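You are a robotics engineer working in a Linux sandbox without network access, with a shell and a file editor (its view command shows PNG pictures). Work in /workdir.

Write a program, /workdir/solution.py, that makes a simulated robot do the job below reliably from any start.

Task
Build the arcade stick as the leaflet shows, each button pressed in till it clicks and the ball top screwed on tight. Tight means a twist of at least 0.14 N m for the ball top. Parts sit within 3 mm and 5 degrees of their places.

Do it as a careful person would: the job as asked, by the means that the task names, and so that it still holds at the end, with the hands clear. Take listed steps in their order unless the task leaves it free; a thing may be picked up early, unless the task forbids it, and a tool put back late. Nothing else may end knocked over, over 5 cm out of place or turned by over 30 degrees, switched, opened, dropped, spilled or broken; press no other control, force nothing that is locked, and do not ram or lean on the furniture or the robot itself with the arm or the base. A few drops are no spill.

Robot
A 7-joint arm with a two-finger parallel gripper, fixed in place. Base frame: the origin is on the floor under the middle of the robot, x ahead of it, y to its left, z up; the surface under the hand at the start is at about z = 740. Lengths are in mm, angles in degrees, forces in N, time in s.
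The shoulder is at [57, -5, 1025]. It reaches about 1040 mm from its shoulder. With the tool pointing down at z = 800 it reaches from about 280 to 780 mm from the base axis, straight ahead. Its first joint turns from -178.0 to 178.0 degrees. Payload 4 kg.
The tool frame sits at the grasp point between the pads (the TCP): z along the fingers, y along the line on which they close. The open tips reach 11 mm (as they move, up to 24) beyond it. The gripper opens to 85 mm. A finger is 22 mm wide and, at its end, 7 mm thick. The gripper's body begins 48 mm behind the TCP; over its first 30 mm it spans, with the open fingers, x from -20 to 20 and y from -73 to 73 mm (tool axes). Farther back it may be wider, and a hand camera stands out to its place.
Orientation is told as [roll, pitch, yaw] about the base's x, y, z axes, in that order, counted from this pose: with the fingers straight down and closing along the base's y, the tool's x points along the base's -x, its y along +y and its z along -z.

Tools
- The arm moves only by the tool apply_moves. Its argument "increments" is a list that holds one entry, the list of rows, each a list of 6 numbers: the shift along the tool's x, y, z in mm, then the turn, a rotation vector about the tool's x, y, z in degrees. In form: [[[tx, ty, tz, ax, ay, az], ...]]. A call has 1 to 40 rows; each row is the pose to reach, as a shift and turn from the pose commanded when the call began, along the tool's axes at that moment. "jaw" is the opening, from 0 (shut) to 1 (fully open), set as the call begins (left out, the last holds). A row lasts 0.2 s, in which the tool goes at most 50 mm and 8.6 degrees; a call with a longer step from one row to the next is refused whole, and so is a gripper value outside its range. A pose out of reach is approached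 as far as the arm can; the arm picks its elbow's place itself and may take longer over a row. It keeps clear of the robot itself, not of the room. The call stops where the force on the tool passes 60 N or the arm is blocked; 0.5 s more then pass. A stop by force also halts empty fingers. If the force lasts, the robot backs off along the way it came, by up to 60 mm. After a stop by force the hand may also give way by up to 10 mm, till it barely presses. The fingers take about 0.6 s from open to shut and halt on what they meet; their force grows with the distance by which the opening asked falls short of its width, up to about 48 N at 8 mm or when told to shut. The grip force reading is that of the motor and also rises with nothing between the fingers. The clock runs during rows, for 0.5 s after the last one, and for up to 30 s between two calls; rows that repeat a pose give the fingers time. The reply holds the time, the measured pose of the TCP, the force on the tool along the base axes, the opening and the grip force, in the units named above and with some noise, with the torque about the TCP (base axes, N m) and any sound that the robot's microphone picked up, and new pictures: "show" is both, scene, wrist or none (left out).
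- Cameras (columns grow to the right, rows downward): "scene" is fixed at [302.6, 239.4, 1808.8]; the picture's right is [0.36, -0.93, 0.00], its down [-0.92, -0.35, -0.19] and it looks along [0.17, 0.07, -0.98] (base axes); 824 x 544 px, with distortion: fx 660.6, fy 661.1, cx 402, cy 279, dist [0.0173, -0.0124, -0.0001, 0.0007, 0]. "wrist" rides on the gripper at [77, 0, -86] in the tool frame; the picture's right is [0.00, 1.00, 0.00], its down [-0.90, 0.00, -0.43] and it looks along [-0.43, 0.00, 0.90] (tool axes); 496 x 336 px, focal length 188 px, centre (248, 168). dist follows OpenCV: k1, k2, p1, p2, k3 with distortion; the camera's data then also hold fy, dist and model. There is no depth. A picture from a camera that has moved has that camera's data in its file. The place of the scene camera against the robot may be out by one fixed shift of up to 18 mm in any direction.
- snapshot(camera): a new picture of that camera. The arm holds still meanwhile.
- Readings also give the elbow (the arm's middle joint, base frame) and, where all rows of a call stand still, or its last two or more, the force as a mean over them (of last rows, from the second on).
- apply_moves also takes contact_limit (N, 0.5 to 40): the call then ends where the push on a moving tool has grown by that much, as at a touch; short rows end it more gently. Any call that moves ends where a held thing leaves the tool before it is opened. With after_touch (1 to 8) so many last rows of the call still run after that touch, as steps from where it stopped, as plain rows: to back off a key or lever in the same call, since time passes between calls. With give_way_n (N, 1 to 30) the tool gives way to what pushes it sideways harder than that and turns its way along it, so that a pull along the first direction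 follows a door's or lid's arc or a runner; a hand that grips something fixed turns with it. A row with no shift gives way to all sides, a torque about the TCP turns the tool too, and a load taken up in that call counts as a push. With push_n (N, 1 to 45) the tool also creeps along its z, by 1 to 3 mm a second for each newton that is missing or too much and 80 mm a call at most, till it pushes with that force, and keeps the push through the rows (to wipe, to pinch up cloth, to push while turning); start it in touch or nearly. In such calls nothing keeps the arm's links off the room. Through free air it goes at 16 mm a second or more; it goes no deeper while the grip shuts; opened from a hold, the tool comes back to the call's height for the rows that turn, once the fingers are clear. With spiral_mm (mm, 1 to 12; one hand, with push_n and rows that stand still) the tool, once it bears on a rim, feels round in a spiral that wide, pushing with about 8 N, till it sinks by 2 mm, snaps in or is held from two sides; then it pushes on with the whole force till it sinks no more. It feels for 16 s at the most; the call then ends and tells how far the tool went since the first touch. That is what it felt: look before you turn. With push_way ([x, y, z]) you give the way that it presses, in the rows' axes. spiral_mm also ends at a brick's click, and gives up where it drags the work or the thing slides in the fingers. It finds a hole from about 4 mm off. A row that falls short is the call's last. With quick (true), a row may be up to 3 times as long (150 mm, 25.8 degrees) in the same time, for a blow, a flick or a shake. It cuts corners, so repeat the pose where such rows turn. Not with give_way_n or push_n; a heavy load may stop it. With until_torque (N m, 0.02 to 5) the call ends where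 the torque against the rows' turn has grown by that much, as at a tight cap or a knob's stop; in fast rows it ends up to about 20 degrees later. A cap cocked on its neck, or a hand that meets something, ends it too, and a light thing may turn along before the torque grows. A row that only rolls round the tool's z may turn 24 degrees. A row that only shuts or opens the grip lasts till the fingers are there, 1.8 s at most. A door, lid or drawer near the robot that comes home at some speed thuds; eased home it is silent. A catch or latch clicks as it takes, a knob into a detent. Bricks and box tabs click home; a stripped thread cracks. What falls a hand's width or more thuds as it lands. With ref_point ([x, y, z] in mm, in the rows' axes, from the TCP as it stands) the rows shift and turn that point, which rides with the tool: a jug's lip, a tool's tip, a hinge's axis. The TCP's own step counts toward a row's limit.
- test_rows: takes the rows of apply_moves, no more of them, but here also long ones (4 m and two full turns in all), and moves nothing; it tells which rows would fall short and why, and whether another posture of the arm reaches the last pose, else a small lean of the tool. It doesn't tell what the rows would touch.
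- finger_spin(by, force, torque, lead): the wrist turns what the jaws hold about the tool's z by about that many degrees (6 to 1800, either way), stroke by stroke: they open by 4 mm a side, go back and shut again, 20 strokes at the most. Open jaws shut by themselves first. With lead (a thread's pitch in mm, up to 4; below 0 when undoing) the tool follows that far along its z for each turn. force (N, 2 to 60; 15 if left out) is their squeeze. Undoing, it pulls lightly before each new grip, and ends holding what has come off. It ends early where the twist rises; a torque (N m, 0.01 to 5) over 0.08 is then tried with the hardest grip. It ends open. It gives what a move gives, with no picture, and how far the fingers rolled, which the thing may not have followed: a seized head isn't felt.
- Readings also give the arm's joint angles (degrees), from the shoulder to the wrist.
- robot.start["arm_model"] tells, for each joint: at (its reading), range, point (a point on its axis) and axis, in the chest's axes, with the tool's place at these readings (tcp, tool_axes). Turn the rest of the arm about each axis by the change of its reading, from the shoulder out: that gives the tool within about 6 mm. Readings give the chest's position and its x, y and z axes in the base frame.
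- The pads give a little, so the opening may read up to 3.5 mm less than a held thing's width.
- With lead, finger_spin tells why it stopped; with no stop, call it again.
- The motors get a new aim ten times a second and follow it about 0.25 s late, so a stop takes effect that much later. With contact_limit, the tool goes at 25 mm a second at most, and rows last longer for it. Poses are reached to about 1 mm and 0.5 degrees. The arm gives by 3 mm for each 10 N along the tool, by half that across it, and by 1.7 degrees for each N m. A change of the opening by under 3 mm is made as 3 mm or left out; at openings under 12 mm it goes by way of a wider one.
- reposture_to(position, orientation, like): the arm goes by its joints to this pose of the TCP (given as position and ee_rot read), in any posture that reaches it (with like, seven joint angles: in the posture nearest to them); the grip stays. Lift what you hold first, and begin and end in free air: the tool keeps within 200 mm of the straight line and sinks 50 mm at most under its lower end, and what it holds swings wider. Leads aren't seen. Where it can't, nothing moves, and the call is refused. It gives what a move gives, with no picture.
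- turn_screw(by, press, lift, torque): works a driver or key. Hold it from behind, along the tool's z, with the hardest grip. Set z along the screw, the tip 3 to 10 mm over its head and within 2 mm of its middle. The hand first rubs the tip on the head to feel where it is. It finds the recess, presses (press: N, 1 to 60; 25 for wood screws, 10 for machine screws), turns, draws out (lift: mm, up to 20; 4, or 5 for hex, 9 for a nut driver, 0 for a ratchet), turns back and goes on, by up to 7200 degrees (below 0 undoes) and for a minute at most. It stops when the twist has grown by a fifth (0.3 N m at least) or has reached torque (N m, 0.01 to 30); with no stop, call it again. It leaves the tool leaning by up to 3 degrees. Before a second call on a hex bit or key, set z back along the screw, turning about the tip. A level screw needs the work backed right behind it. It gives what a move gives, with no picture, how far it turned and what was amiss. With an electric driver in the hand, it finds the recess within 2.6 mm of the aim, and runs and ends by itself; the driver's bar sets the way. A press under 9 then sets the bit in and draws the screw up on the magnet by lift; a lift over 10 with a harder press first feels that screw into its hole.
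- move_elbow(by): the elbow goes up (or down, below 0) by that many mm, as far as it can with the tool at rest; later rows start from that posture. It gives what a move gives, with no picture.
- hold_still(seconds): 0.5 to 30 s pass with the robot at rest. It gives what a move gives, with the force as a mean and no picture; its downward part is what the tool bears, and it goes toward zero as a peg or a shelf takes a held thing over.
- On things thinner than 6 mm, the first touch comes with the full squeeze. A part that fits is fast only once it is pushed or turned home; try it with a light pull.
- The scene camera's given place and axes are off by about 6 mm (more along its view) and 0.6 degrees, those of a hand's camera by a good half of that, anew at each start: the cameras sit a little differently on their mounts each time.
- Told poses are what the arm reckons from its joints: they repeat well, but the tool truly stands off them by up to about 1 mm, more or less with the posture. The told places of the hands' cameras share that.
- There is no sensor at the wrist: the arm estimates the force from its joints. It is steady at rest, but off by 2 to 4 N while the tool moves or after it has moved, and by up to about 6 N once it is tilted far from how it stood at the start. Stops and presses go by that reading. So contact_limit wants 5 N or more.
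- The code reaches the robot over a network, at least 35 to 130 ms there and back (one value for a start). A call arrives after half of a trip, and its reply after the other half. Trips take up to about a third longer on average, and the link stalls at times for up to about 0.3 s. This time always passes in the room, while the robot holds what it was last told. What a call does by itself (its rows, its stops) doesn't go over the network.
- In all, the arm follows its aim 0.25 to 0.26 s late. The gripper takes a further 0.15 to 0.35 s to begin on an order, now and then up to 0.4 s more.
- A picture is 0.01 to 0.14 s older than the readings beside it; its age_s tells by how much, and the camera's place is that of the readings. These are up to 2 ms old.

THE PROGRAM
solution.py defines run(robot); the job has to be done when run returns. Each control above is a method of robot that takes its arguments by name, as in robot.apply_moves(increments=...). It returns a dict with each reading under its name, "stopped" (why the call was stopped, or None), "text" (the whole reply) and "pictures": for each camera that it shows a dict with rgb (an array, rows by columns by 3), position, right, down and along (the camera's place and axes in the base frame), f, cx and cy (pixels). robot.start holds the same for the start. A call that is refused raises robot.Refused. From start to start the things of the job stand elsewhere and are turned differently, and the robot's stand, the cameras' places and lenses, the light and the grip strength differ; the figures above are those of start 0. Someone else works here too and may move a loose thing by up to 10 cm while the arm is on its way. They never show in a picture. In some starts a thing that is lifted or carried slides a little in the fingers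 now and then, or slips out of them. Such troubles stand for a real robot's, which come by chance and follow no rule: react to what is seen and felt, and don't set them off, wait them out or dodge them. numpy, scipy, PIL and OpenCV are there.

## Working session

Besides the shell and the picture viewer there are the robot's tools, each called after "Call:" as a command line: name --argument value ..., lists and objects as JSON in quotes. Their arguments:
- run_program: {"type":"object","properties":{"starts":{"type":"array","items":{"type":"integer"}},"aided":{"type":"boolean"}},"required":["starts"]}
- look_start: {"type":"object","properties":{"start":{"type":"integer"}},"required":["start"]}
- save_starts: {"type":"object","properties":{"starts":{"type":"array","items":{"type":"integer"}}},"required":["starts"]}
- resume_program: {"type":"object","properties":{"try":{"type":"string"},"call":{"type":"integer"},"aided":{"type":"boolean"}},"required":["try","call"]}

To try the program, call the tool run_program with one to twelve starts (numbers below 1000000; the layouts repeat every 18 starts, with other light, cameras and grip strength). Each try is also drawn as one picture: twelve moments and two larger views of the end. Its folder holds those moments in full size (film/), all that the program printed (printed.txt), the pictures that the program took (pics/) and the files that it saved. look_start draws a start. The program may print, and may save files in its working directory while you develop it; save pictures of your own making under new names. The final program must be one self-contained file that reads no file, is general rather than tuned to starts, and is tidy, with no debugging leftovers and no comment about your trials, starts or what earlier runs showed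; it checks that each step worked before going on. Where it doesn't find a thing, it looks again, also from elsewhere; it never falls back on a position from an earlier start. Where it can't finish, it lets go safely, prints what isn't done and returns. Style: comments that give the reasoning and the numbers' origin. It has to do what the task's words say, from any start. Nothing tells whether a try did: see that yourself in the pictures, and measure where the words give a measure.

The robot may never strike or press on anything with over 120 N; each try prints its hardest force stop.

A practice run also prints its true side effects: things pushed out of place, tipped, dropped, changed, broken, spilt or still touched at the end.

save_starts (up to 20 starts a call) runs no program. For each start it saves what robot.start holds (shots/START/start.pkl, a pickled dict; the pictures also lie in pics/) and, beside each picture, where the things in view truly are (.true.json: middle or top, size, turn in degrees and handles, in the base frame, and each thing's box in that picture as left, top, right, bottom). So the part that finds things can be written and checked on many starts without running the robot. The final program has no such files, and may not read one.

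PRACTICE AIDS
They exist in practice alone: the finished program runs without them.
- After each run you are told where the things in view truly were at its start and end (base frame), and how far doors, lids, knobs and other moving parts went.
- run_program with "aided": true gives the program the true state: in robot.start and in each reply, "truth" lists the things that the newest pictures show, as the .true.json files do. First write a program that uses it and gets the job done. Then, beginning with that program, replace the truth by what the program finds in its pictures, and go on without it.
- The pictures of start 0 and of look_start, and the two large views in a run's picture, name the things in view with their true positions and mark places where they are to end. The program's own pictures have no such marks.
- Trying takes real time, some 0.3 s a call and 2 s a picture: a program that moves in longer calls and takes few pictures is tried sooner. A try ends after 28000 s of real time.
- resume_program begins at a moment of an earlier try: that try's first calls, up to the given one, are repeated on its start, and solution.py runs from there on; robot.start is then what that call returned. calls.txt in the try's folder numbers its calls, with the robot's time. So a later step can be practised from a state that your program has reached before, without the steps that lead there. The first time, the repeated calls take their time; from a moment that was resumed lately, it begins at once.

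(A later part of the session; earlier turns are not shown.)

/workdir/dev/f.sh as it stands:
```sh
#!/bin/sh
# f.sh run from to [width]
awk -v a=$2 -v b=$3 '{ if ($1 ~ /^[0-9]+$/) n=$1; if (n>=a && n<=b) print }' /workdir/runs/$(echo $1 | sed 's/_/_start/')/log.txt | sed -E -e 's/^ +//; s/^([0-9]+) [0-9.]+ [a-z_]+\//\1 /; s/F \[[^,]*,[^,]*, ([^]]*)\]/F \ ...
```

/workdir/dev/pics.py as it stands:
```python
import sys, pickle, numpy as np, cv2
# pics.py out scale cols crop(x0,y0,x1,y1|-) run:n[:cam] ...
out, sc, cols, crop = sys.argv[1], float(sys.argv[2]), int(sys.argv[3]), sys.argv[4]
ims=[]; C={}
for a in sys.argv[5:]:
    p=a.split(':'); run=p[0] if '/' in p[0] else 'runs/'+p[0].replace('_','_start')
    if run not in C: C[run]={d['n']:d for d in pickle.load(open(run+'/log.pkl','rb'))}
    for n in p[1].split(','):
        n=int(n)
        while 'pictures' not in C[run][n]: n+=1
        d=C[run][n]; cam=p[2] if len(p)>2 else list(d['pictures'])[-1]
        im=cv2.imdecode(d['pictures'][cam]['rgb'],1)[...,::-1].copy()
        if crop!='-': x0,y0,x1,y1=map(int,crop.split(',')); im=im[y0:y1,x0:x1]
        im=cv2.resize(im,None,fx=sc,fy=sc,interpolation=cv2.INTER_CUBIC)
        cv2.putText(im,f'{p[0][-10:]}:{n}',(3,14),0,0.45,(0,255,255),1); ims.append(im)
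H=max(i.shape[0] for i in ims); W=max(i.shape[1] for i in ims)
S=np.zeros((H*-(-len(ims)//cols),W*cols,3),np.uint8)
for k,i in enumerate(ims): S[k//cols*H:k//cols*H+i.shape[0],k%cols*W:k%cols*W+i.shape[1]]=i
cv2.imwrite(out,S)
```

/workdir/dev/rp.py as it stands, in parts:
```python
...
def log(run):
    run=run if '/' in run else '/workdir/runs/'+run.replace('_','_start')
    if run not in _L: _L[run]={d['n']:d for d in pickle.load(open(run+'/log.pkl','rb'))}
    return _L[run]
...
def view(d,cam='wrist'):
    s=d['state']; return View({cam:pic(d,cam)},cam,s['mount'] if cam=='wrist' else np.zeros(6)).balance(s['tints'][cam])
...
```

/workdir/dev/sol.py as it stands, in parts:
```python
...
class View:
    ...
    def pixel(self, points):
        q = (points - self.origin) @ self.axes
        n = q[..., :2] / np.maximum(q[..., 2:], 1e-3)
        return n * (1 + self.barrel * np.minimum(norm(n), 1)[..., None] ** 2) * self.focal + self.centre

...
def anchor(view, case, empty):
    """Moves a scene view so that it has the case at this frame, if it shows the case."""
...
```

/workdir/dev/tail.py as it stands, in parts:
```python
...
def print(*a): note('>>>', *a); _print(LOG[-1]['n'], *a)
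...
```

View /tmp/a.png

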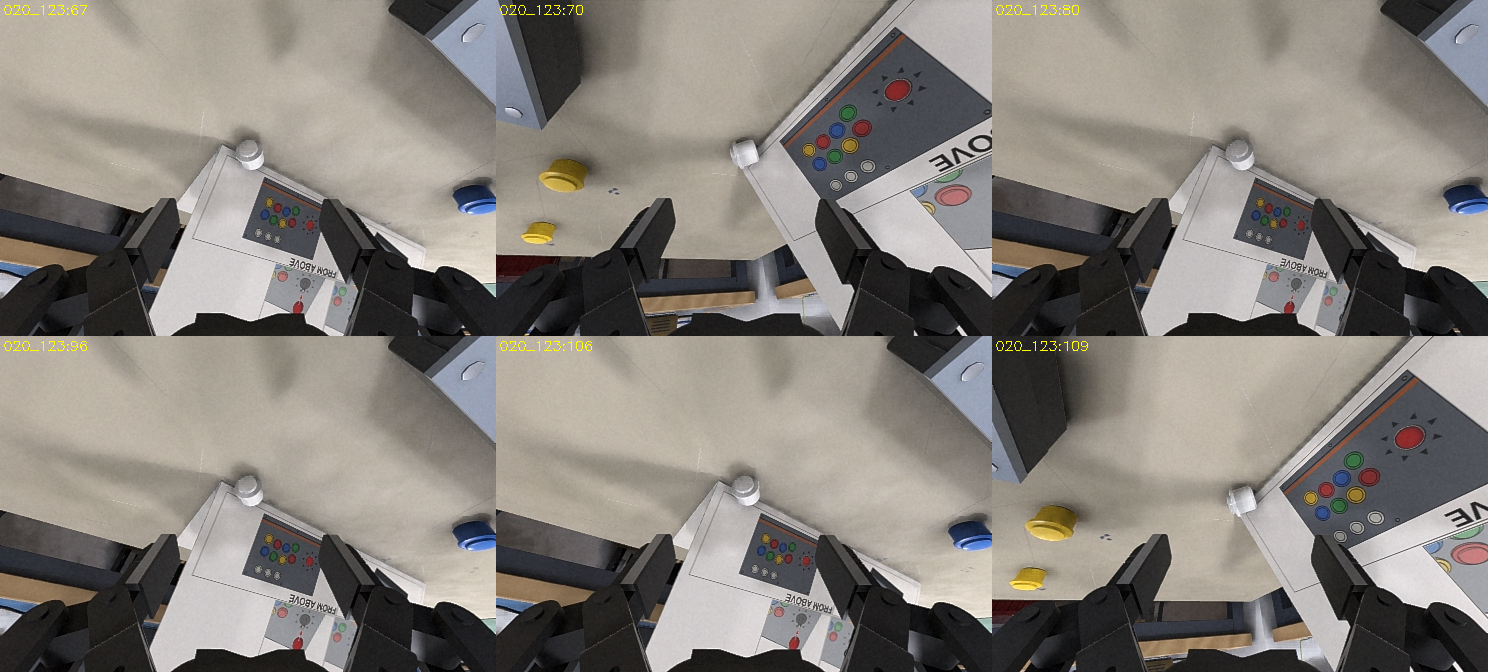

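```bash
cd /workdir; sh dev/f.sh 025_134 44 76 130 | grep -v -E 'push|let_go|stay'; cat > dev/t.py <<'E'
from rp import *
L=log('025_134')
for n,d in L.items():
    if 50<n<80 and 'pictures' in d:
        W=[t for t in d['truth'] if t['name']=='white button' and t['centre'][2]<770]
        for cam in d['pictures']:
            v=view(d,cam); print(n,cam,[(t['centre'],t['tilt'],v.pixel(np.array(t['centre']))) for t in W],[p[2] for p in d['state']['parts'] if p[0]=='white'])
print(d['state']['top'][:,0] if 'state' in d else L[60]['state']['top'][:,0])
E
./py dev/t.py
```

```text
44 press/feel/go [553.1, -143.1, 824.8] F 0.9 w 0.0 TOUCH
46 press/rise/go [553.4, -143.1, 865.6] F 0.5 w 0.0  
47 examine/look [331.5, 280.2, 829.7] F -0.8 w 85.1  
FIT_PART white [352.  252.9 758. ] [0. 0. 1.] views 1 misfit 0.41 lead 0.11 TRUE white button d=[-1.  -0.9 -6. ] tilt 0 yaw 104.0
48 examine/look [375.4, 251.1, 825.7] F 0.1 w 85.1  
FIT_PART white [351.8 253.  758. ] [0. 0. 1.] views 2 misfit 0.50 lead 0.27 TRUE white button d=[-0.8 -1.  -6. ] tilt 0 yaw 104.0
49 grip/close_on/travel [351.1, 253.6, 822.9] F -1.1 w 70.4  
LOOK_AGAIN white [351.7 253.  758. ] TRUE white button d=[-0.7 -1.  -6. ] tilt 0 yaw 104.0
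50 grip/close_on/go [351.8, 253.0, 812.7] F -0.2 w 41.2  
51 close_on/feel/go [351.4, 253.1, 777.2] F -0.1 w 41.2  
53 grip/rise/go [351.6, 252.6, 797.6] F -0.3 w 26.9  
GRIP white r 386 [-0.  0.  0.]
54 put_in/line_up/travel [351.4, 253.0, 879.1] F -1.3 w 26.9  
55 put_in/line_up/travel [405.6, 134.4, 879.1] F 0.5 w 40.7  {'heard': 'thud'}
>>> button 3 (white): INJECTED drop move
57 rise/go [405.2, 134.7, 919.9] F 0.7 w 0.0  
58 look [553.2, -180.6, 871.2] F -1.5 w 85.1  
SHOWS_BUTTON False (2, 'white')
59 examine/look [406.2, 135.1, 823.5] F -0.7 w 85.1  
CALIBRATE [-0.0, -0.47, -4.02, 0.04, 0.12, -0.03] [483.1 -77.2 789.  -90.1] 0.06 1
61 examine/look [540.2, 60.8, 880.3] F -0.9 w 85.1  
62 search/look [457.4, 51.1, 909.3] F 0.1 w 85.1  
CALIBRATE [0.0, -0.47, -3.87, 0.04, 0.11, -0.03] [483.1 -77.1 789.  -90.1] 0.06 1
64 search/look [422.1, 171.1, 909.6] F -1.1 w 85.1  
65 search/look [350.8, 274.1, 909.4] F -0.2 w 85.1  
66 search/look [482.3, 398.1, 908.7] F -0.4 w 85.1  
67 search/look [594.6, 503.8, 927.6] F -0.2 w 85.1  
68 search/look [725.6, 314.3, 907.9] F -0.3 w 85.1  
69 search/look [583.2, 248.3, 909.0] F -1.4 w 85.1  
70 search/look [634.8, 74.4, 909.5] F -0.4 w 85.1  
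CALIBRATE [-0.0, -0.46, -3.61, 0.05, 0.15, -0.03] [483.5 -77.6 789.1 -90. ] 0.07 1
72 search/look [787.8, 93.6, 927.5] F -0.4 w 85.1  
73 search/look [759.8, -132.4, 903.1] F -0.4 w 85.1  
74 search/look [629.5, -106.8, 909.9] F 0.3 w 85.1  
75 search/look [453.2, -73.4, 910.6] F 0.0 w 85.1  
76 search/look [411.4, -191.2, 909.6] F 0.1 w 85.1  
58 wrist [] [array([218.5, 398.4, 758. ]), array([405.6, 134.8, 753.9])]
59 wrist [([275.0, 339.0, 752.0], 0, array([ 23.7, 212.5]))] [array([218.5, 398.4, 758. ]), array([405.6, 134.8, 753.9])]
60 scene [([275.0, 339.0, 752.0], 0, array([159.3, 222.8]))] [array([218.5, 398.4, 758. ])]
61 wrist [([275.0, 339.0, 752.0], 0, array([ 69.1, 275.8]))] [array([218.5, 398.4, 758. ]), array([539.3,  60.8, 810. ])]
62 wrist [([275.0, 339.0, 752.0], 0, array([ 64. , 227.1]))] [array([218.5, 398.4, 758. ])]
63 scene [([275.0, 339.0, 752.0], 0, array([159.3, 222.8]))] [array([218.5, 398.4, 758. ])]
64 wrist [([275.0, 339.0, 752.0], 0, array([105.8, 182.5]))] [array([218.5, 398.4, 758. ]), array([276.5, 343.8, 758. ])]
65 wrist [([275.0, 339.0, 752.0], 0, array([175. , 151.4]))] [array([218.5, 398.4, 758. ]), array([276.5, 343.8, 758. ])]
66 wrist [([275.0, 339.0, 752.0], 0, array([192. , 246.1]))] [array([218.5, 398.4, 758. ]), array([273.4, 341.3, 758. ]), array([169.5, 416.2, 758. ])]
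67 wrist [([275.0, 339.0, 752.0], 0, array([ 98.2, 291.4]))] [array([218.5, 398.4, 758. ]), array([273.4, 341.3, 758. ]), array([169.5, 416.2, 758. ])]
68 wrist [([275.0, 339.0, 752.0], 0, array([140.8, 349.2]))] [array([218.5, 398.4, 758. ]), array([273.4, 341.3, 758. ]), array([169.5, 416.2, 758. ])]
69 wrist [([275.0, 339.0, 752.0], 0, array([136.5, 264.8]))] [array([218.5, 398.4, 758. ]), array([273.4, 341.3, 758. ]), array([169.5, 416.2, 758. ])]
70 wrist [([275.0, 339.0, 752.0], 0, array([ 99.8, 292.1]))] [array([218.5, 398.4, 758. ]), array([273.4, 341.3, 758. ]), array([169.5, 416.2, 758. ])]
71 scene [] [array([218.5, 398.4, 758. ]), array([273.4, 341.3, 758. ]), array([169.5, 416.2, 758. ])]
72 wrist [] [array([218.5, 398.4, 758. ]), array([273.4, 341.3, 758. ]), array([169.5, 416.2, 758. ])]
73 wrist [] [array([218.5, 398.4, 758. ]), array([273.4, 341.3, 758. ]), array([169.5, 416.2, 758. ])]
74 wrist [] [array([218.5, 398.4, 758. ]), array([273.4, 341.3, 758. ]), array([169.5, 416.2, 758. ])]
75 wrist [([275.0, 339.0, 752.0], 0, array([ 57.7, 268.4]))] [array([218.5, 398.4, 758. ]), array([273.4, 341.3, 758. ]), array([169.5, 416.2, 758. ])]
76 wrist [] [array([218.5, 398.4, 758. ]), array([273.4, 341.3, 758. ]), array([169.5, 416.2, 758. ])]
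77 wrist [([275.0, 339.0, 752.0], 0, array([ 91.4, 335.9]))] [array([218.5, 398.4, 758. ]), array([273.4, 341.3, 758. ]), array([169.5, 416.2, 758. ])]
78 wrist [] [array([218.5, 398.4, 758. ]), array([273.4, 341.3, 758. ]), array([169.5, 416.2, 758. ])]
79 wrist [] [array([218.5, 398.4, 758. ]), array([273.4, 341.3, 758. ]), array([169.5, 416.2, 758. ])]
[[1000.  280.]
 [ 990.  350.]
 [ 940.  440.]
 [ 900.  510.]
 [ 890.  520.]
 [ 280.  520.]
 [ 270.  430.]
 [ 200. -290.]
 [ 200. -310.]
 [ 270. -670.]
 [ 740. -680.]
 [ 760. -680.]
 [ 980. -670.]
 [1000.  160.]]
```

```bash
cd /workdir; ./py dev/pics.py /tmp/a.png 1.0 2 - 025_134:60,65,66,47
```

```text
(no output)
```

View /tmp/a.png

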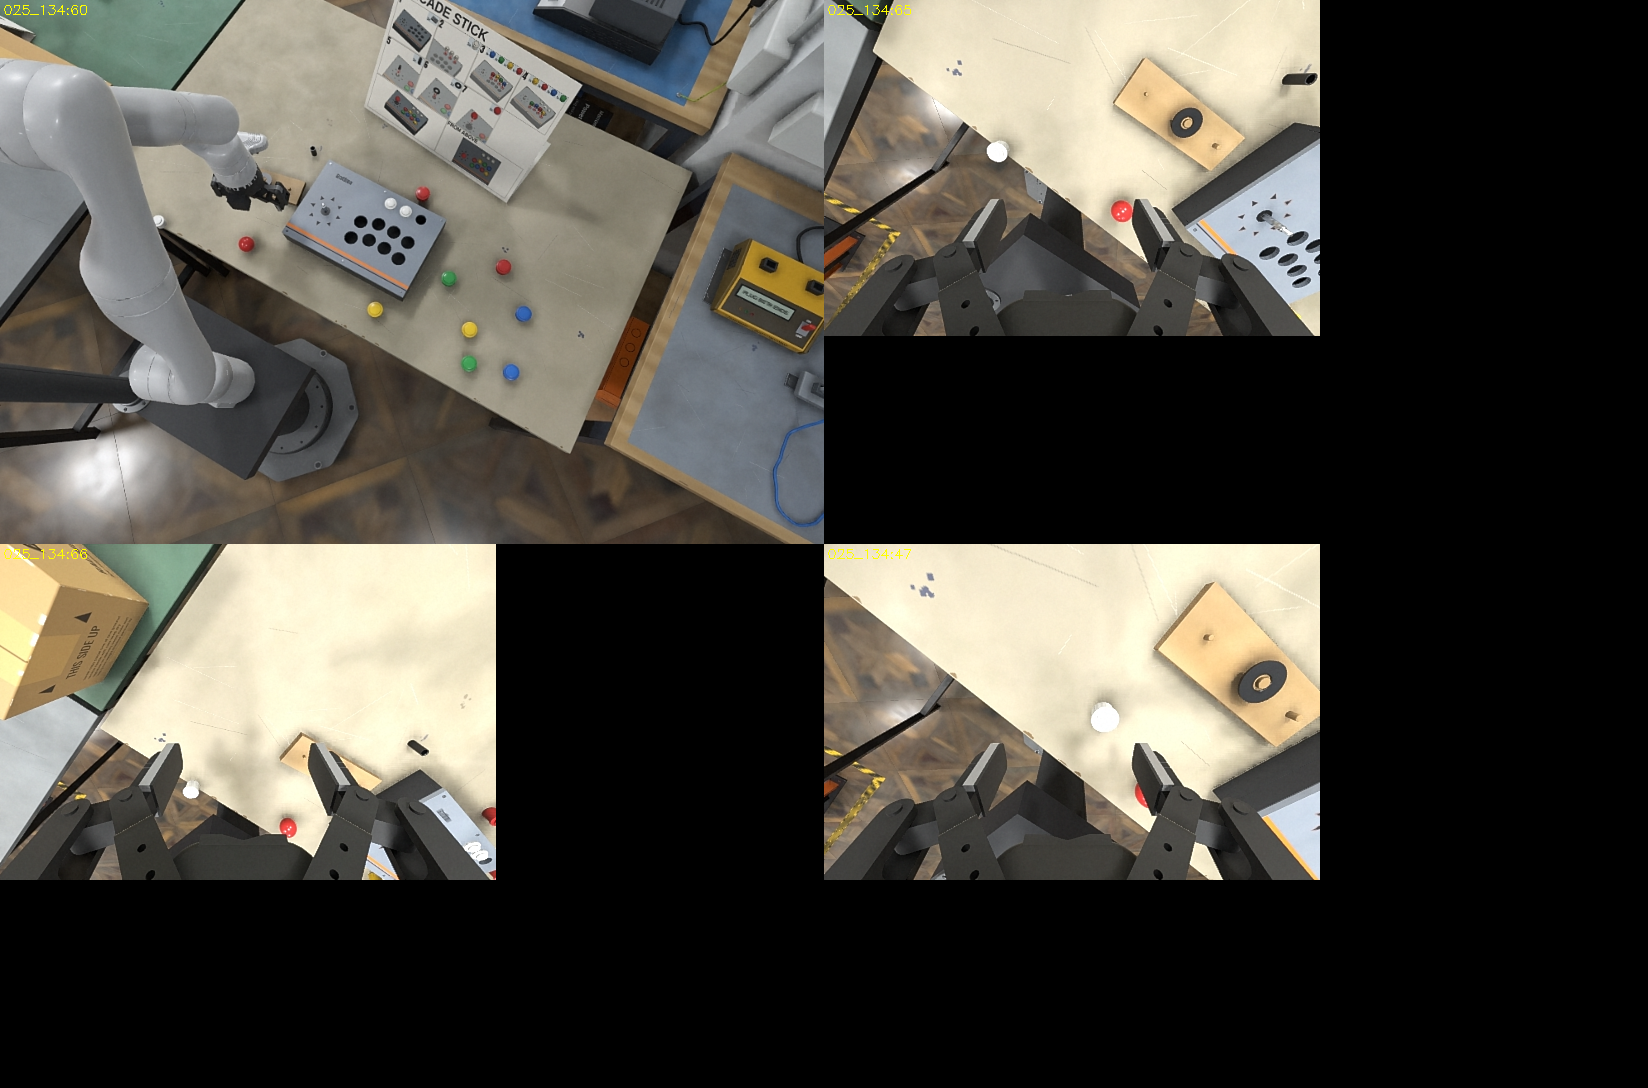

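```bash
cd /workdir; for r in 132 138 130; do echo == $r; grep -n '>>>' runs/025_start$r/log.txt; done; for r in 132 138; do l=$(grep -n 'missed the sleeve' runs/025_start$r/log.txt | head -1 | cut -d: -f1); n=$(head -$l runs/025_start$r/log.txt | awk '$1 ~ /^[0-9]+$/ {n=$1} END{print n}'); sh dev/f.sh 025_$r $((n-9)) $((n+22)) 150; echo; done
```

```text
== 132
48:>>> button 2 (white): INJECTED drop lean
140:>>> button 4 (red): INJECTED drop move
351:>>> the sleeve: the fingers missed the sleeve part
367:>>> the sleeve: the fingers missed the sleeve part
445:>>> The arcade stick is built.
== 138
329:>>> the sleeve: the fingers missed the sleeve part
346:>>> the sleeve: INJECTED drop move
432:>>> the ball top: INJECTED drop hole
474:>>> The arcade stick is built.
== 130
327:>>> the sleeve: the shaft can not be looked at
344:>>> the washer: INJECTED drop move
358:>>> the washer: the shaft can not be looked at
429:>>> The arcade stick is built.
255 examine/look [503.5, 104.0, 827.8] F 1.4 w 85.0  
FIT_PART sleeve [518.8  79.5 758.3] [0. 0. 1.] views 1 misfit 1.13 lead 0.14 TRUE green button d=[ 36.2 218.5  28.7] tilt 0 yaw 130.0
256 examine/look [538.9, 65.9, 823.5] F -0.1 w 85.0  
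257 examine/look [520.0, 79.7, 828.3] F 1.6 w 85.0  
258 examine/look [515.4, 103.4, 823.8] F 0.9 w 85.0  
259 grip/close_on/travel [519.0, 79.6, 824.5] F 0.3 w 70.3  
260 grip/close_on/travel [518.9, 79.6, 824.4] F 0.4 w 70.3  
LOOK_AGAIN sleeve [518.8  79.5 758.3] TRUE green button d=[ 36.2 218.5  28.7] tilt 0 yaw 130.0
261 grip/close_on/go [519.1, 79.4, 814.1] F 0.5 w 26.9  
262 close_on/feel/go [519.0, 79.8, 779.3] F -0.3 w 26.9  
263 grip/close_on/stay [518.9, 79.9, 779.2] F -0.5 w 0.0  
264 close_on/open/stay [518.9, 79.9, 779.2] F -0.4 w 26.9  
>>> the sleeve: the fingers missed the sleeve part
265 rise/go [519.1, 79.5, 819.0] F 0.0 w 26.9  
266 on_shaft/look_at_shaft/travel [508.8, 305.8, 852.4] F -0.2 w 85.0  
TRACK_CASE [544.9 336.7 790.3  30.3] [-0.2 -0.9  0.  -0.4] 
SLEEVE_WIDTH 0.0
267 examine/look [541.3, 66.3, 828.7] F 1.4 w 85.0  
FIT_PART sleeve [552.3  36.4 744.6] [ 0.7 -0.7  0. ] views 1 misfit 1.10 lead 0.13 TRUE green button d=[  2.7 261.6  42.4] tilt 0 yaw 130.0
268 examine/look [568.2, 54.2, 810.6] F -0.7 w 85.0  
269 examine/look [552.5, 36.4, 814.5] F 0.7 w 85.0  
270 examine/look [554.0, 12.5, 811.1] F 1.3 w 85.0  
271 grip/close_on/travel [560.0, 27.5, 813.0] F -1.3 w 70.3  
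LOOK_AGAIN sleeve [552.3  36.4 744.6] TRUE green button d=[  2.7 261.6  42.4] tilt 0 yaw 130.0
272 grip/close_on/go [560.0, 28.6, 802.7] F 0.9 w 26.2  
273 close_on/feel/go [560.5, 28.6, 767.5] F 1.7 w 26.2  
274 grip/close_on/stay [560.4, 28.6, 767.4] F 1.7 w 0.0  
275 close_on/open/stay [560.4, 28.6, 767.4] F 1.6 w 26.9  
>>> the sleeve: the fingers missed the sleeve part
276 rise/go [560.5, 28.6, 808.0] F 1.1 w 26.9  
277 on_shaft/look_at_shaft/travel [517.7, 254.9, 845.5] F 0.7 w 85.0  
278 on_shaft/look_at_shaft/travel [508.4, 305.3, 853.3] F 1.6 w 85.0  
TRACK_CASE [544.7 336.8 790.3  30.4] [-0.2  0.1  0.   0. ] 
SLEEVE_WIDTH 0.0
279 examine/look [172.1, 511.8, 829.1] F 1.2 w 85.0  
FIT_PART sleeve [170.1 512.  758.3] [0. 0. 1.] views 1 misfit 0.18 lead 0.65 TRUE shaft sleeve d=[ 0.9  0.  -5.3] tilt 0 yaw 98.0
280 grip/close_on/travel [171.0, 511.9, 825.2] F 1.9 w 70.3  
LOOK_AGAIN sleeve [169.5 512.2 758.3] TRUE shaft sleeve d=[ 1.5 -0.2 -5.3] tilt 0 yaw 98.0
281 grip/close_on/go [170.4, 512.7, 815.3] F 0.8 w 26.9  
282 close_on/feel/go [169.8, 512.5, 780.0] F -0.9 w 26.9  
283 grip/close_on/stay [170.0, 512.4, 780.1] F -1.6 w 12.9  
284 grip/rise/go [170.3, 512.5, 800.5] F -0.4 w 12.9  
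GRIP sleeve r 524 [-0.1  0.   0. ]
285 put_in/line_up/travel [452.3, 264.2, 881.9] F 0.9 w 12.9  
TRACK_CASE [544.9 337.1 790.3  30.5] [0.3 0.3 0.  0.2] 
LINE_UP Held(kind='sleeve', at=array([-0.4, -0. , 21.8]), axis=array([ 0.,  0., -1.])) [4.2 0.1 0.2] HELD [452.1 264.  860.1] TRUE shaft sleeve d=[ 0.
286 thread_on/put_in/travel [471.9, 280.6, 876.2] F 1.1 w 12.9  

240 examine/look [576.3, 18.4, 812.1] F -1.0 w 85.2  
241 examine/look [558.3, 34.3, 815.7] F 0.8 w 85.2  
242 examine/look [560.2, 10.1, 812.3] F 0.5 w 85.2  
243 examine/look [560.3, 9.7, 811.1] F 0.3 w 85.2  
244 grip/close_on/travel [560.0, 29.6, 813.2] F 1.7 w 70.0  
245 grip/close_on/travel [561.2, 44.6, 814.1] F 0.2 w 70.0  
LOOK_AGAIN sleeve [558.9  33.5 745.8] TRUE yellow button d=[-43.9 228.5  41.2] tilt 0 yaw 100.0
246 grip/close_on/go [560.9, 45.1, 803.9] F 1.3 w 27.2  
247 close_on/feel/go [560.5, 44.6, 767.9] F 0.7 w 27.2  
248 grip/close_on/stay [560.6, 44.7, 768.0] F 0.9 w 0.0  
249 close_on/open/stay [560.6, 44.7, 768.0] F 0.7 w 26.8  
>>> the sleeve: the fingers missed the sleeve part
250 rise/go [560.6, 44.7, 808.9] F 0.7 w 26.8  
251 on_shaft/look_at_shaft/travel [479.9, 467.4, 853.7] F 1.5 w 85.2  
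TRACK_CASE [495.4 365.5 791.5 -63.2] [ 0.1 -0.5  0.  -0.1] 
SLEEVE_WIDTH 0.0
252 examine/look [167.3, 623.5, 830.2] F 1.5 w 85.2  
FIT_PART sleeve [168.7 622.3 759.5] [0. 0. 1.] views 1 misfit 0.21 lead 0.64 TRUE shaft sleeve d=[ 0.3 -0.3 -6.5] tilt 0 yaw 143.0
253 grip/close_on/travel [168.8, 622.7, 827.0] F 1.3 w 70.4  
LOOK_AGAIN sleeve [168.9 622.1 759.5] TRUE shaft sleeve d=[ 0.1 -0.1 -6.5] tilt 0 yaw 143.0
254 grip/close_on/go [168.8, 622.3, 815.8] F 0.5 w 27.2  
255 close_on/feel/go [169.3, 623.0, 781.7] F 0.6 w 27.2  
256 grip/close_on/stay [169.2, 623.0, 781.7] F 0.4 w 12.4  
257 grip/rise/go [168.8, 623.0, 801.8] F 1.0 w 12.4  
GRIP sleeve r 632 [-45.   0.   0.]
258 put_in/line_up/travel [271.7, 543.1, 834.8] F -0.3 w 12.4  
259 put_in/line_up/travel [377.0, 463.4, 868.5] F 1.2 w 26.4  
260 line_up/travel/stay [376.5, 463.6, 868.0] F 0.6 w 0.0  
>>> the sleeve: INJECTED drop move
261 rise/go [376.1, 463.4, 908.5] F -1.1 w 0.0  
262 on_shaft/look_at_shaft/travel [462.9, 483.2, 852.8] F 1.7 w 85.2  
TRACK_CASE [495.3 365.4 791.5 -63.2] [-0.1 -0.1  0.  -0. ] 
SLEEVE_WIDTH 0.0
263 examine/look [376.0, 463.4, 876.8] F 0.1 w 85.2  
264 examine/look [399.9, 467.9, 871.7] F -0.5 w 85.2  
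265 examine/look [363.8, 236.1, 830.1] F 0.7 w 85.2  
266 examine/look [367.0, 259.9, 825.7] F -0.4 w 85.2  
267 examine/look [324.0, 283.5, 830.1] F -1.2 w 85.2  
268 examine/look [322.7, 307.5, 825.8] F 0.6 w 85.2  
269 examine/look [307.9, 516.7, 829.1] F 1.2 w 85.2  
FIT_PART sleeve [308.3 517.6 759.5] [0. 0. 1.] views 1 misfit 0.19 lead 0.68 TRUE shaft sleeve d=[-0.3 -0.6 -6.5] tilt 0 yaw 152.0
270 grip/close_on/travel [308.4, 517.8, 826.0] F 2.4 w 70.4  
LOOK_AGAIN sleeve [308.  517.2 759.5] TRUE shaft sleeve d=[ 0.  -0.2 -6.5] tilt 0 yaw 152.0
271 grip/close_on/go [307.7, 517.5, 816.2] F 0.8 w 26.8  
```

```bash
cd /workdir; ./py dev/pics.py /tmp/a.png 1.0 3 - 025_132:255,256,267,268 025_138:239,240; sh dev/f.sh 025_130 232 262 120; sh dev/f.sh 025_133 296 320 140
```

```text
232 grip/close_on/stay [140.8, 570.7, 780.9] F 0.3 w 12.7  
233 grip/rise/go [140.4, 570.7, 800.6] F 1.8 w 12.7  
GRIP sleeve r 576 [0. 0. 0.]
234 put_in/line_up/travel [429.7, 402.0, 882.6] F 0.0 w 12.7  
TRACK_CASE [518.8 360.6 790.2 -45.6] [-0.3 -0.4  0.   0.1] 
LINE_UP Held(kind='sleeve', at=array([-0.3, -0. , 22.7]), axis=array([ 0.,  0., -1.])) [-2.4  0.   0.1] HELD [429.5 401.
235 thread_on/put_in/travel [446.2, 418.8, 876.7] F 1.3 w 12.7  
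236 put_in/feel/go [445.9, 418.8, 834.7] F 2.8 w 12.7  
237 let_go/open/stay [447.0, 418.7, 834.5] F 2.0 w 22.4  
238 let_go/rise/go [446.3, 418.5, 864.1] F -1.5 w 22.4  
239 on_shaft/look_at_shaft/travel [476.7, 451.1, 852.2] F 0.4 w 85.2  
TRACK_CASE None None 
240 look_at_shaft/find_case_again/travel [518.9, 360.6, 960.6] F -0.3 w 85.2  
241 on_shaft/look_at_shaft/travel [476.1, 452.4, 852.5] F -1.0 w 85.2  
TRACK_CASE None None 
242 look_at_shaft/find_case_again/travel [518.9, 361.8, 960.1] F 0.3 w 85.2  
243 on_shaft/look_at_shaft/travel [476.5, 451.3, 852.1] F -0.6 w 85.2  
TRACK_CASE None None 
244 look_at_shaft/find_case_again/travel [519.4, 361.7, 959.9] F 0.3 w 85.2  
>>> the sleeve: the shaft can not be looked at
245 rise/go [518.9, 362.5, 1000.5] F 1.2 w 85.2  
246 on_shaft/look_at_shaft/travel [475.9, 451.3, 852.2] F 0.6 w 85.2  
TRACK_CASE [519.4 360.9 790.2 -45.4] [ 0.9 -0.4  0.  -0.1] 
SLEEVE_WIDTH 9.3
247 examine/look [319.7, 617.0, 830.0] F 0.8 w 85.2  
FIT_PART washer [318.5 615.9 760.2] [0. 0. 1.] views 1 misfit 0.17 lead inf TRUE dust washer d=[-0.5 -0.9  1.8] tilt 0 y
248 grip/close_on/travel [318.8, 615.9, 825.0] F 0.1 w 70.5  
LOOK_AGAIN washer [318.1 616.  760.2] TRUE dust washer d=[-0.1 -1.   1.8] tilt 0 yaw -45.0
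249 grip/close_on/go [318.5, 616.5, 815.5] F 0.8 w 50.4  
250 close_on/feel/go [318.5, 616.0, 780.0] F 1.4 w 50.4  
251 grip/close_on/stay [318.6, 615.9, 780.1] F 1.6 w 36.8  
252 grip/rise/go [318.0, 616.0, 799.6] F -0.3 w 36.8  
GRIP washer r 668 [-0.  0.  0.]
253 put_in/line_up/travel [317.4, 615.6, 868.2] F -1.1 w 36.8  
254 put_in/line_up/travel [364.7, 524.8, 867.7] F 0.0 w 51.2  
255 line_up/travel/stay [365.9, 523.8, 867.8] F 0.6 w 0.0  
>>> the washer: INJECTED drop move
256 rise/go [365.7, 523.5, 908.2] F 1.5 w 0.0  
257 slide_down/travel [446.2, 417.5, 871.9] F 2.4 w 20.0  
258 slide_down/feel/go [446.0, 418.0, 817.4] F 0.5 w 20.0  
259 slide_down/rise/go [446.2, 418.0, 868.7] F 1.4 w 20.0  
260 on_shaft/look_at_shaft/travel [477.2, 451.1, 852.3] F -1.9 w 85.2  
TRACK_CASE None None 
261 look_at_shaft/find_case_again/travel [519.3, 361.2, 960.6] F 1.1 w 85.2  
262 on_shaft/look_at_shaft/travel [476.3, 452.4, 852.6] F -0.9 w 85.2  
TRACK_CASE None None 
296 grip/close_on/travel [244.8, 642.9, 826.0] F -1.2 w 70.3  
LOOK_AGAIN washer [244.5 642.5 760.9] TRUE dust washer d=[-0.5  0.5  1.1] tilt 0 yaw -49.0
297 grip/close_on/go [244.8, 643.1, 816.4] F 0.8 w 50.4  
298 close_on/feel/go [245.0, 642.4, 780.5] F -0.4 w 50.4  
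299 grip/close_on/stay [245.0, 642.4, 781.1] F -0.2 w 38.1  
300 grip/rise/go [244.8, 642.3, 800.6] F -1.2 w 38.1  
GRIP washer r 668 [0. 0. 0.]
301 put_in/line_up/travel [310.7, 388.5, 869.9] F 0.4 w 38.1  
302 put_in/line_up/travel [311.2, 388.6, 862.7] F 0.5 w 52.4  
303 line_up/travel/stay [311.2, 388.6, 862.9] F 0.5 w 0.0  
>>> the washer: INJECTED drop hole
304 rise/go [311.0, 389.0, 902.6] F -1.2 w 0.0  
305 on_shaft/look_at_shaft/travel [347.1, 447.7, 853.0] F 0.5 w 85.1  
TRACK_CASE [395.8 352.9 790.9 -45.1] [-0.2 -0.2  0.  -0. ] 
SLEEVE_WIDTH 19.5
306 on_shaft/look_at_shaft/travel [347.0, 447.5, 853.2] F 0.4 w 85.1  
TRACK_CASE [395.7 352.8 790.9 -45.1] [-0.1 -0.2  0.   0. ] 
WASHER_SHARE 0.42
307 examine/look [311.0, 388.6, 876.7] F -1.5 w 85.1  
FIT_PART washer [307.3 387.8 791.9] [0. 0. 1.] views 1 misfit 0.53 lead inf TRUE dust washer d=[-0.3  0.2  1.1] tilt 0 yaw -67.0
308 grip/close_on/travel [307.1, 388.0, 862.7] F 0.6 w 70.3  
LOOK_AGAIN washer [307.2 388.2 791.9] TRUE dust washer d=[-0.2 -0.2  1.1] tilt 0 yaw -67.0
309 grip/close_on/go [307.3, 388.4, 852.0] F -0.6 w 50.4  
310 close_on/feel/go [307.4, 388.4, 815.4] F 4.5 w 50.4  
311 close_on/push/stay [307.4, 388.4, 815.4] F 9.1 w 50.4  
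312 close_on/push/stay [310.5, 388.5, 819.9] F 8.2 w 0.0  
313 grip/close_on/stay [310.5, 388.5, 819.9] F 8.4 w 0.0  
314 close_on/open/stay [310.4, 388.5, 819.6] F -0.5 w 50.7  
>>> the washer: the fingers missed the washer part
315 rise/go [307.3, 388.5, 855.9] F 0.2 w 50.7  
316 slide_down/travel [322.0, 409.3, 871.9] F -0.1 w 19.9  
317 slide_down/feel/go [322.5, 409.1, 818.0] F 0.5 w 19.9  
318 slide_down/rise/go [322.6, 409.2, 868.7] F -1.6 w 19.9  
319 on_shaft/look_at_shaft/travel [346.1, 446.9, 852.1] F -0.4 w 85.1  
TRACK_CASE [395.6 352.8 790.9 -45.1] [-0.1  0.1  0.  -0. ] 
SLEEVE_WIDTH 12.9
320 on_shaft/look_at_shaft/travel [346.1, 446.9, 852.2] F -0.4 w 85.1  
TRACK_CASE [395.5 352.7 790.9 -45.1] [-0.  -0.1  0.   0. ] 
WASHER_SHARE 0.31
```

View /tmp/a.png

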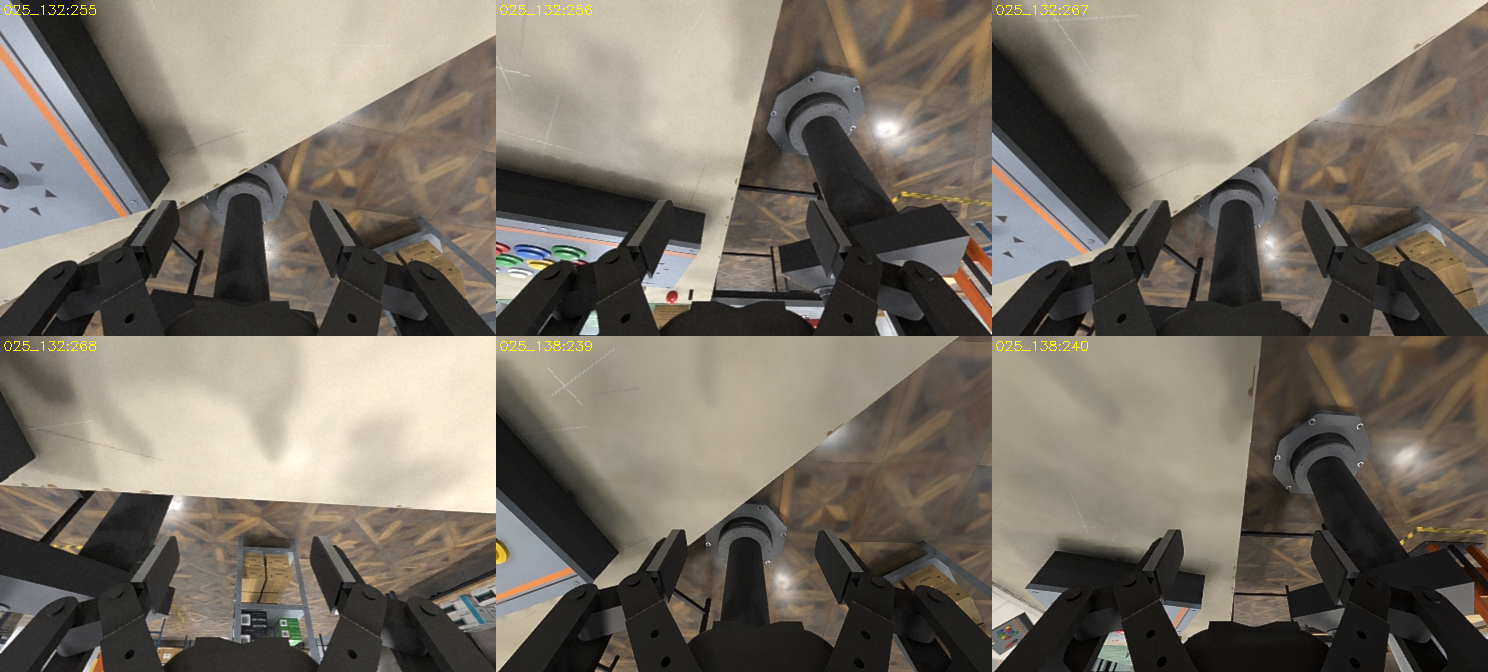

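```bash
cd /workdir; cat > dev/t.py <<'E'
from rp import *
ims=[]
for run in ('025_132','025_138','025_130','025_134','025_135','025_133'):
    L=log(run)
    d=[d for n,d in L.items() if 'pictures' in d and 'scene' in d['pictures'] and n>0][0]
    v=view(d,'scene'); s=d['state']
    import sol; anchor(v,s['case'],list(range(11)))
    im=v.rgb[...,::-1].astype(np.uint8).copy()
    P=[d for n,d in L.items() if 'pictures' in d and d.get('state') and n>8]
    for dd,c in ((P[0],(0,255,0)),(P[len(P)//2],(0,255,255)),(P[-1],(0,0,255))):
        t=dd['state']['top'].reshape(-1,2); t=np.c_[t,np.full(len(t),740.)]
        cv2.polylines(im,[v.pixel(t).round().astype(np.int32)],True,c,1)
    ims.append(cv2.resize(im,None,fx=.66,fy=.66,interpolation=cv2.INTER_AREA))
cv2.imwrite('/tmp/a.png',np.vstack([np.hstack(ims[:3]),np.hstack(ims[3:])]))
E
./py dev/t.py;  ./py dev/pics.py /tmp/b.png 1.5 2 - 025_130:239,246 025_133:307,330
```

```text
(no output)
```

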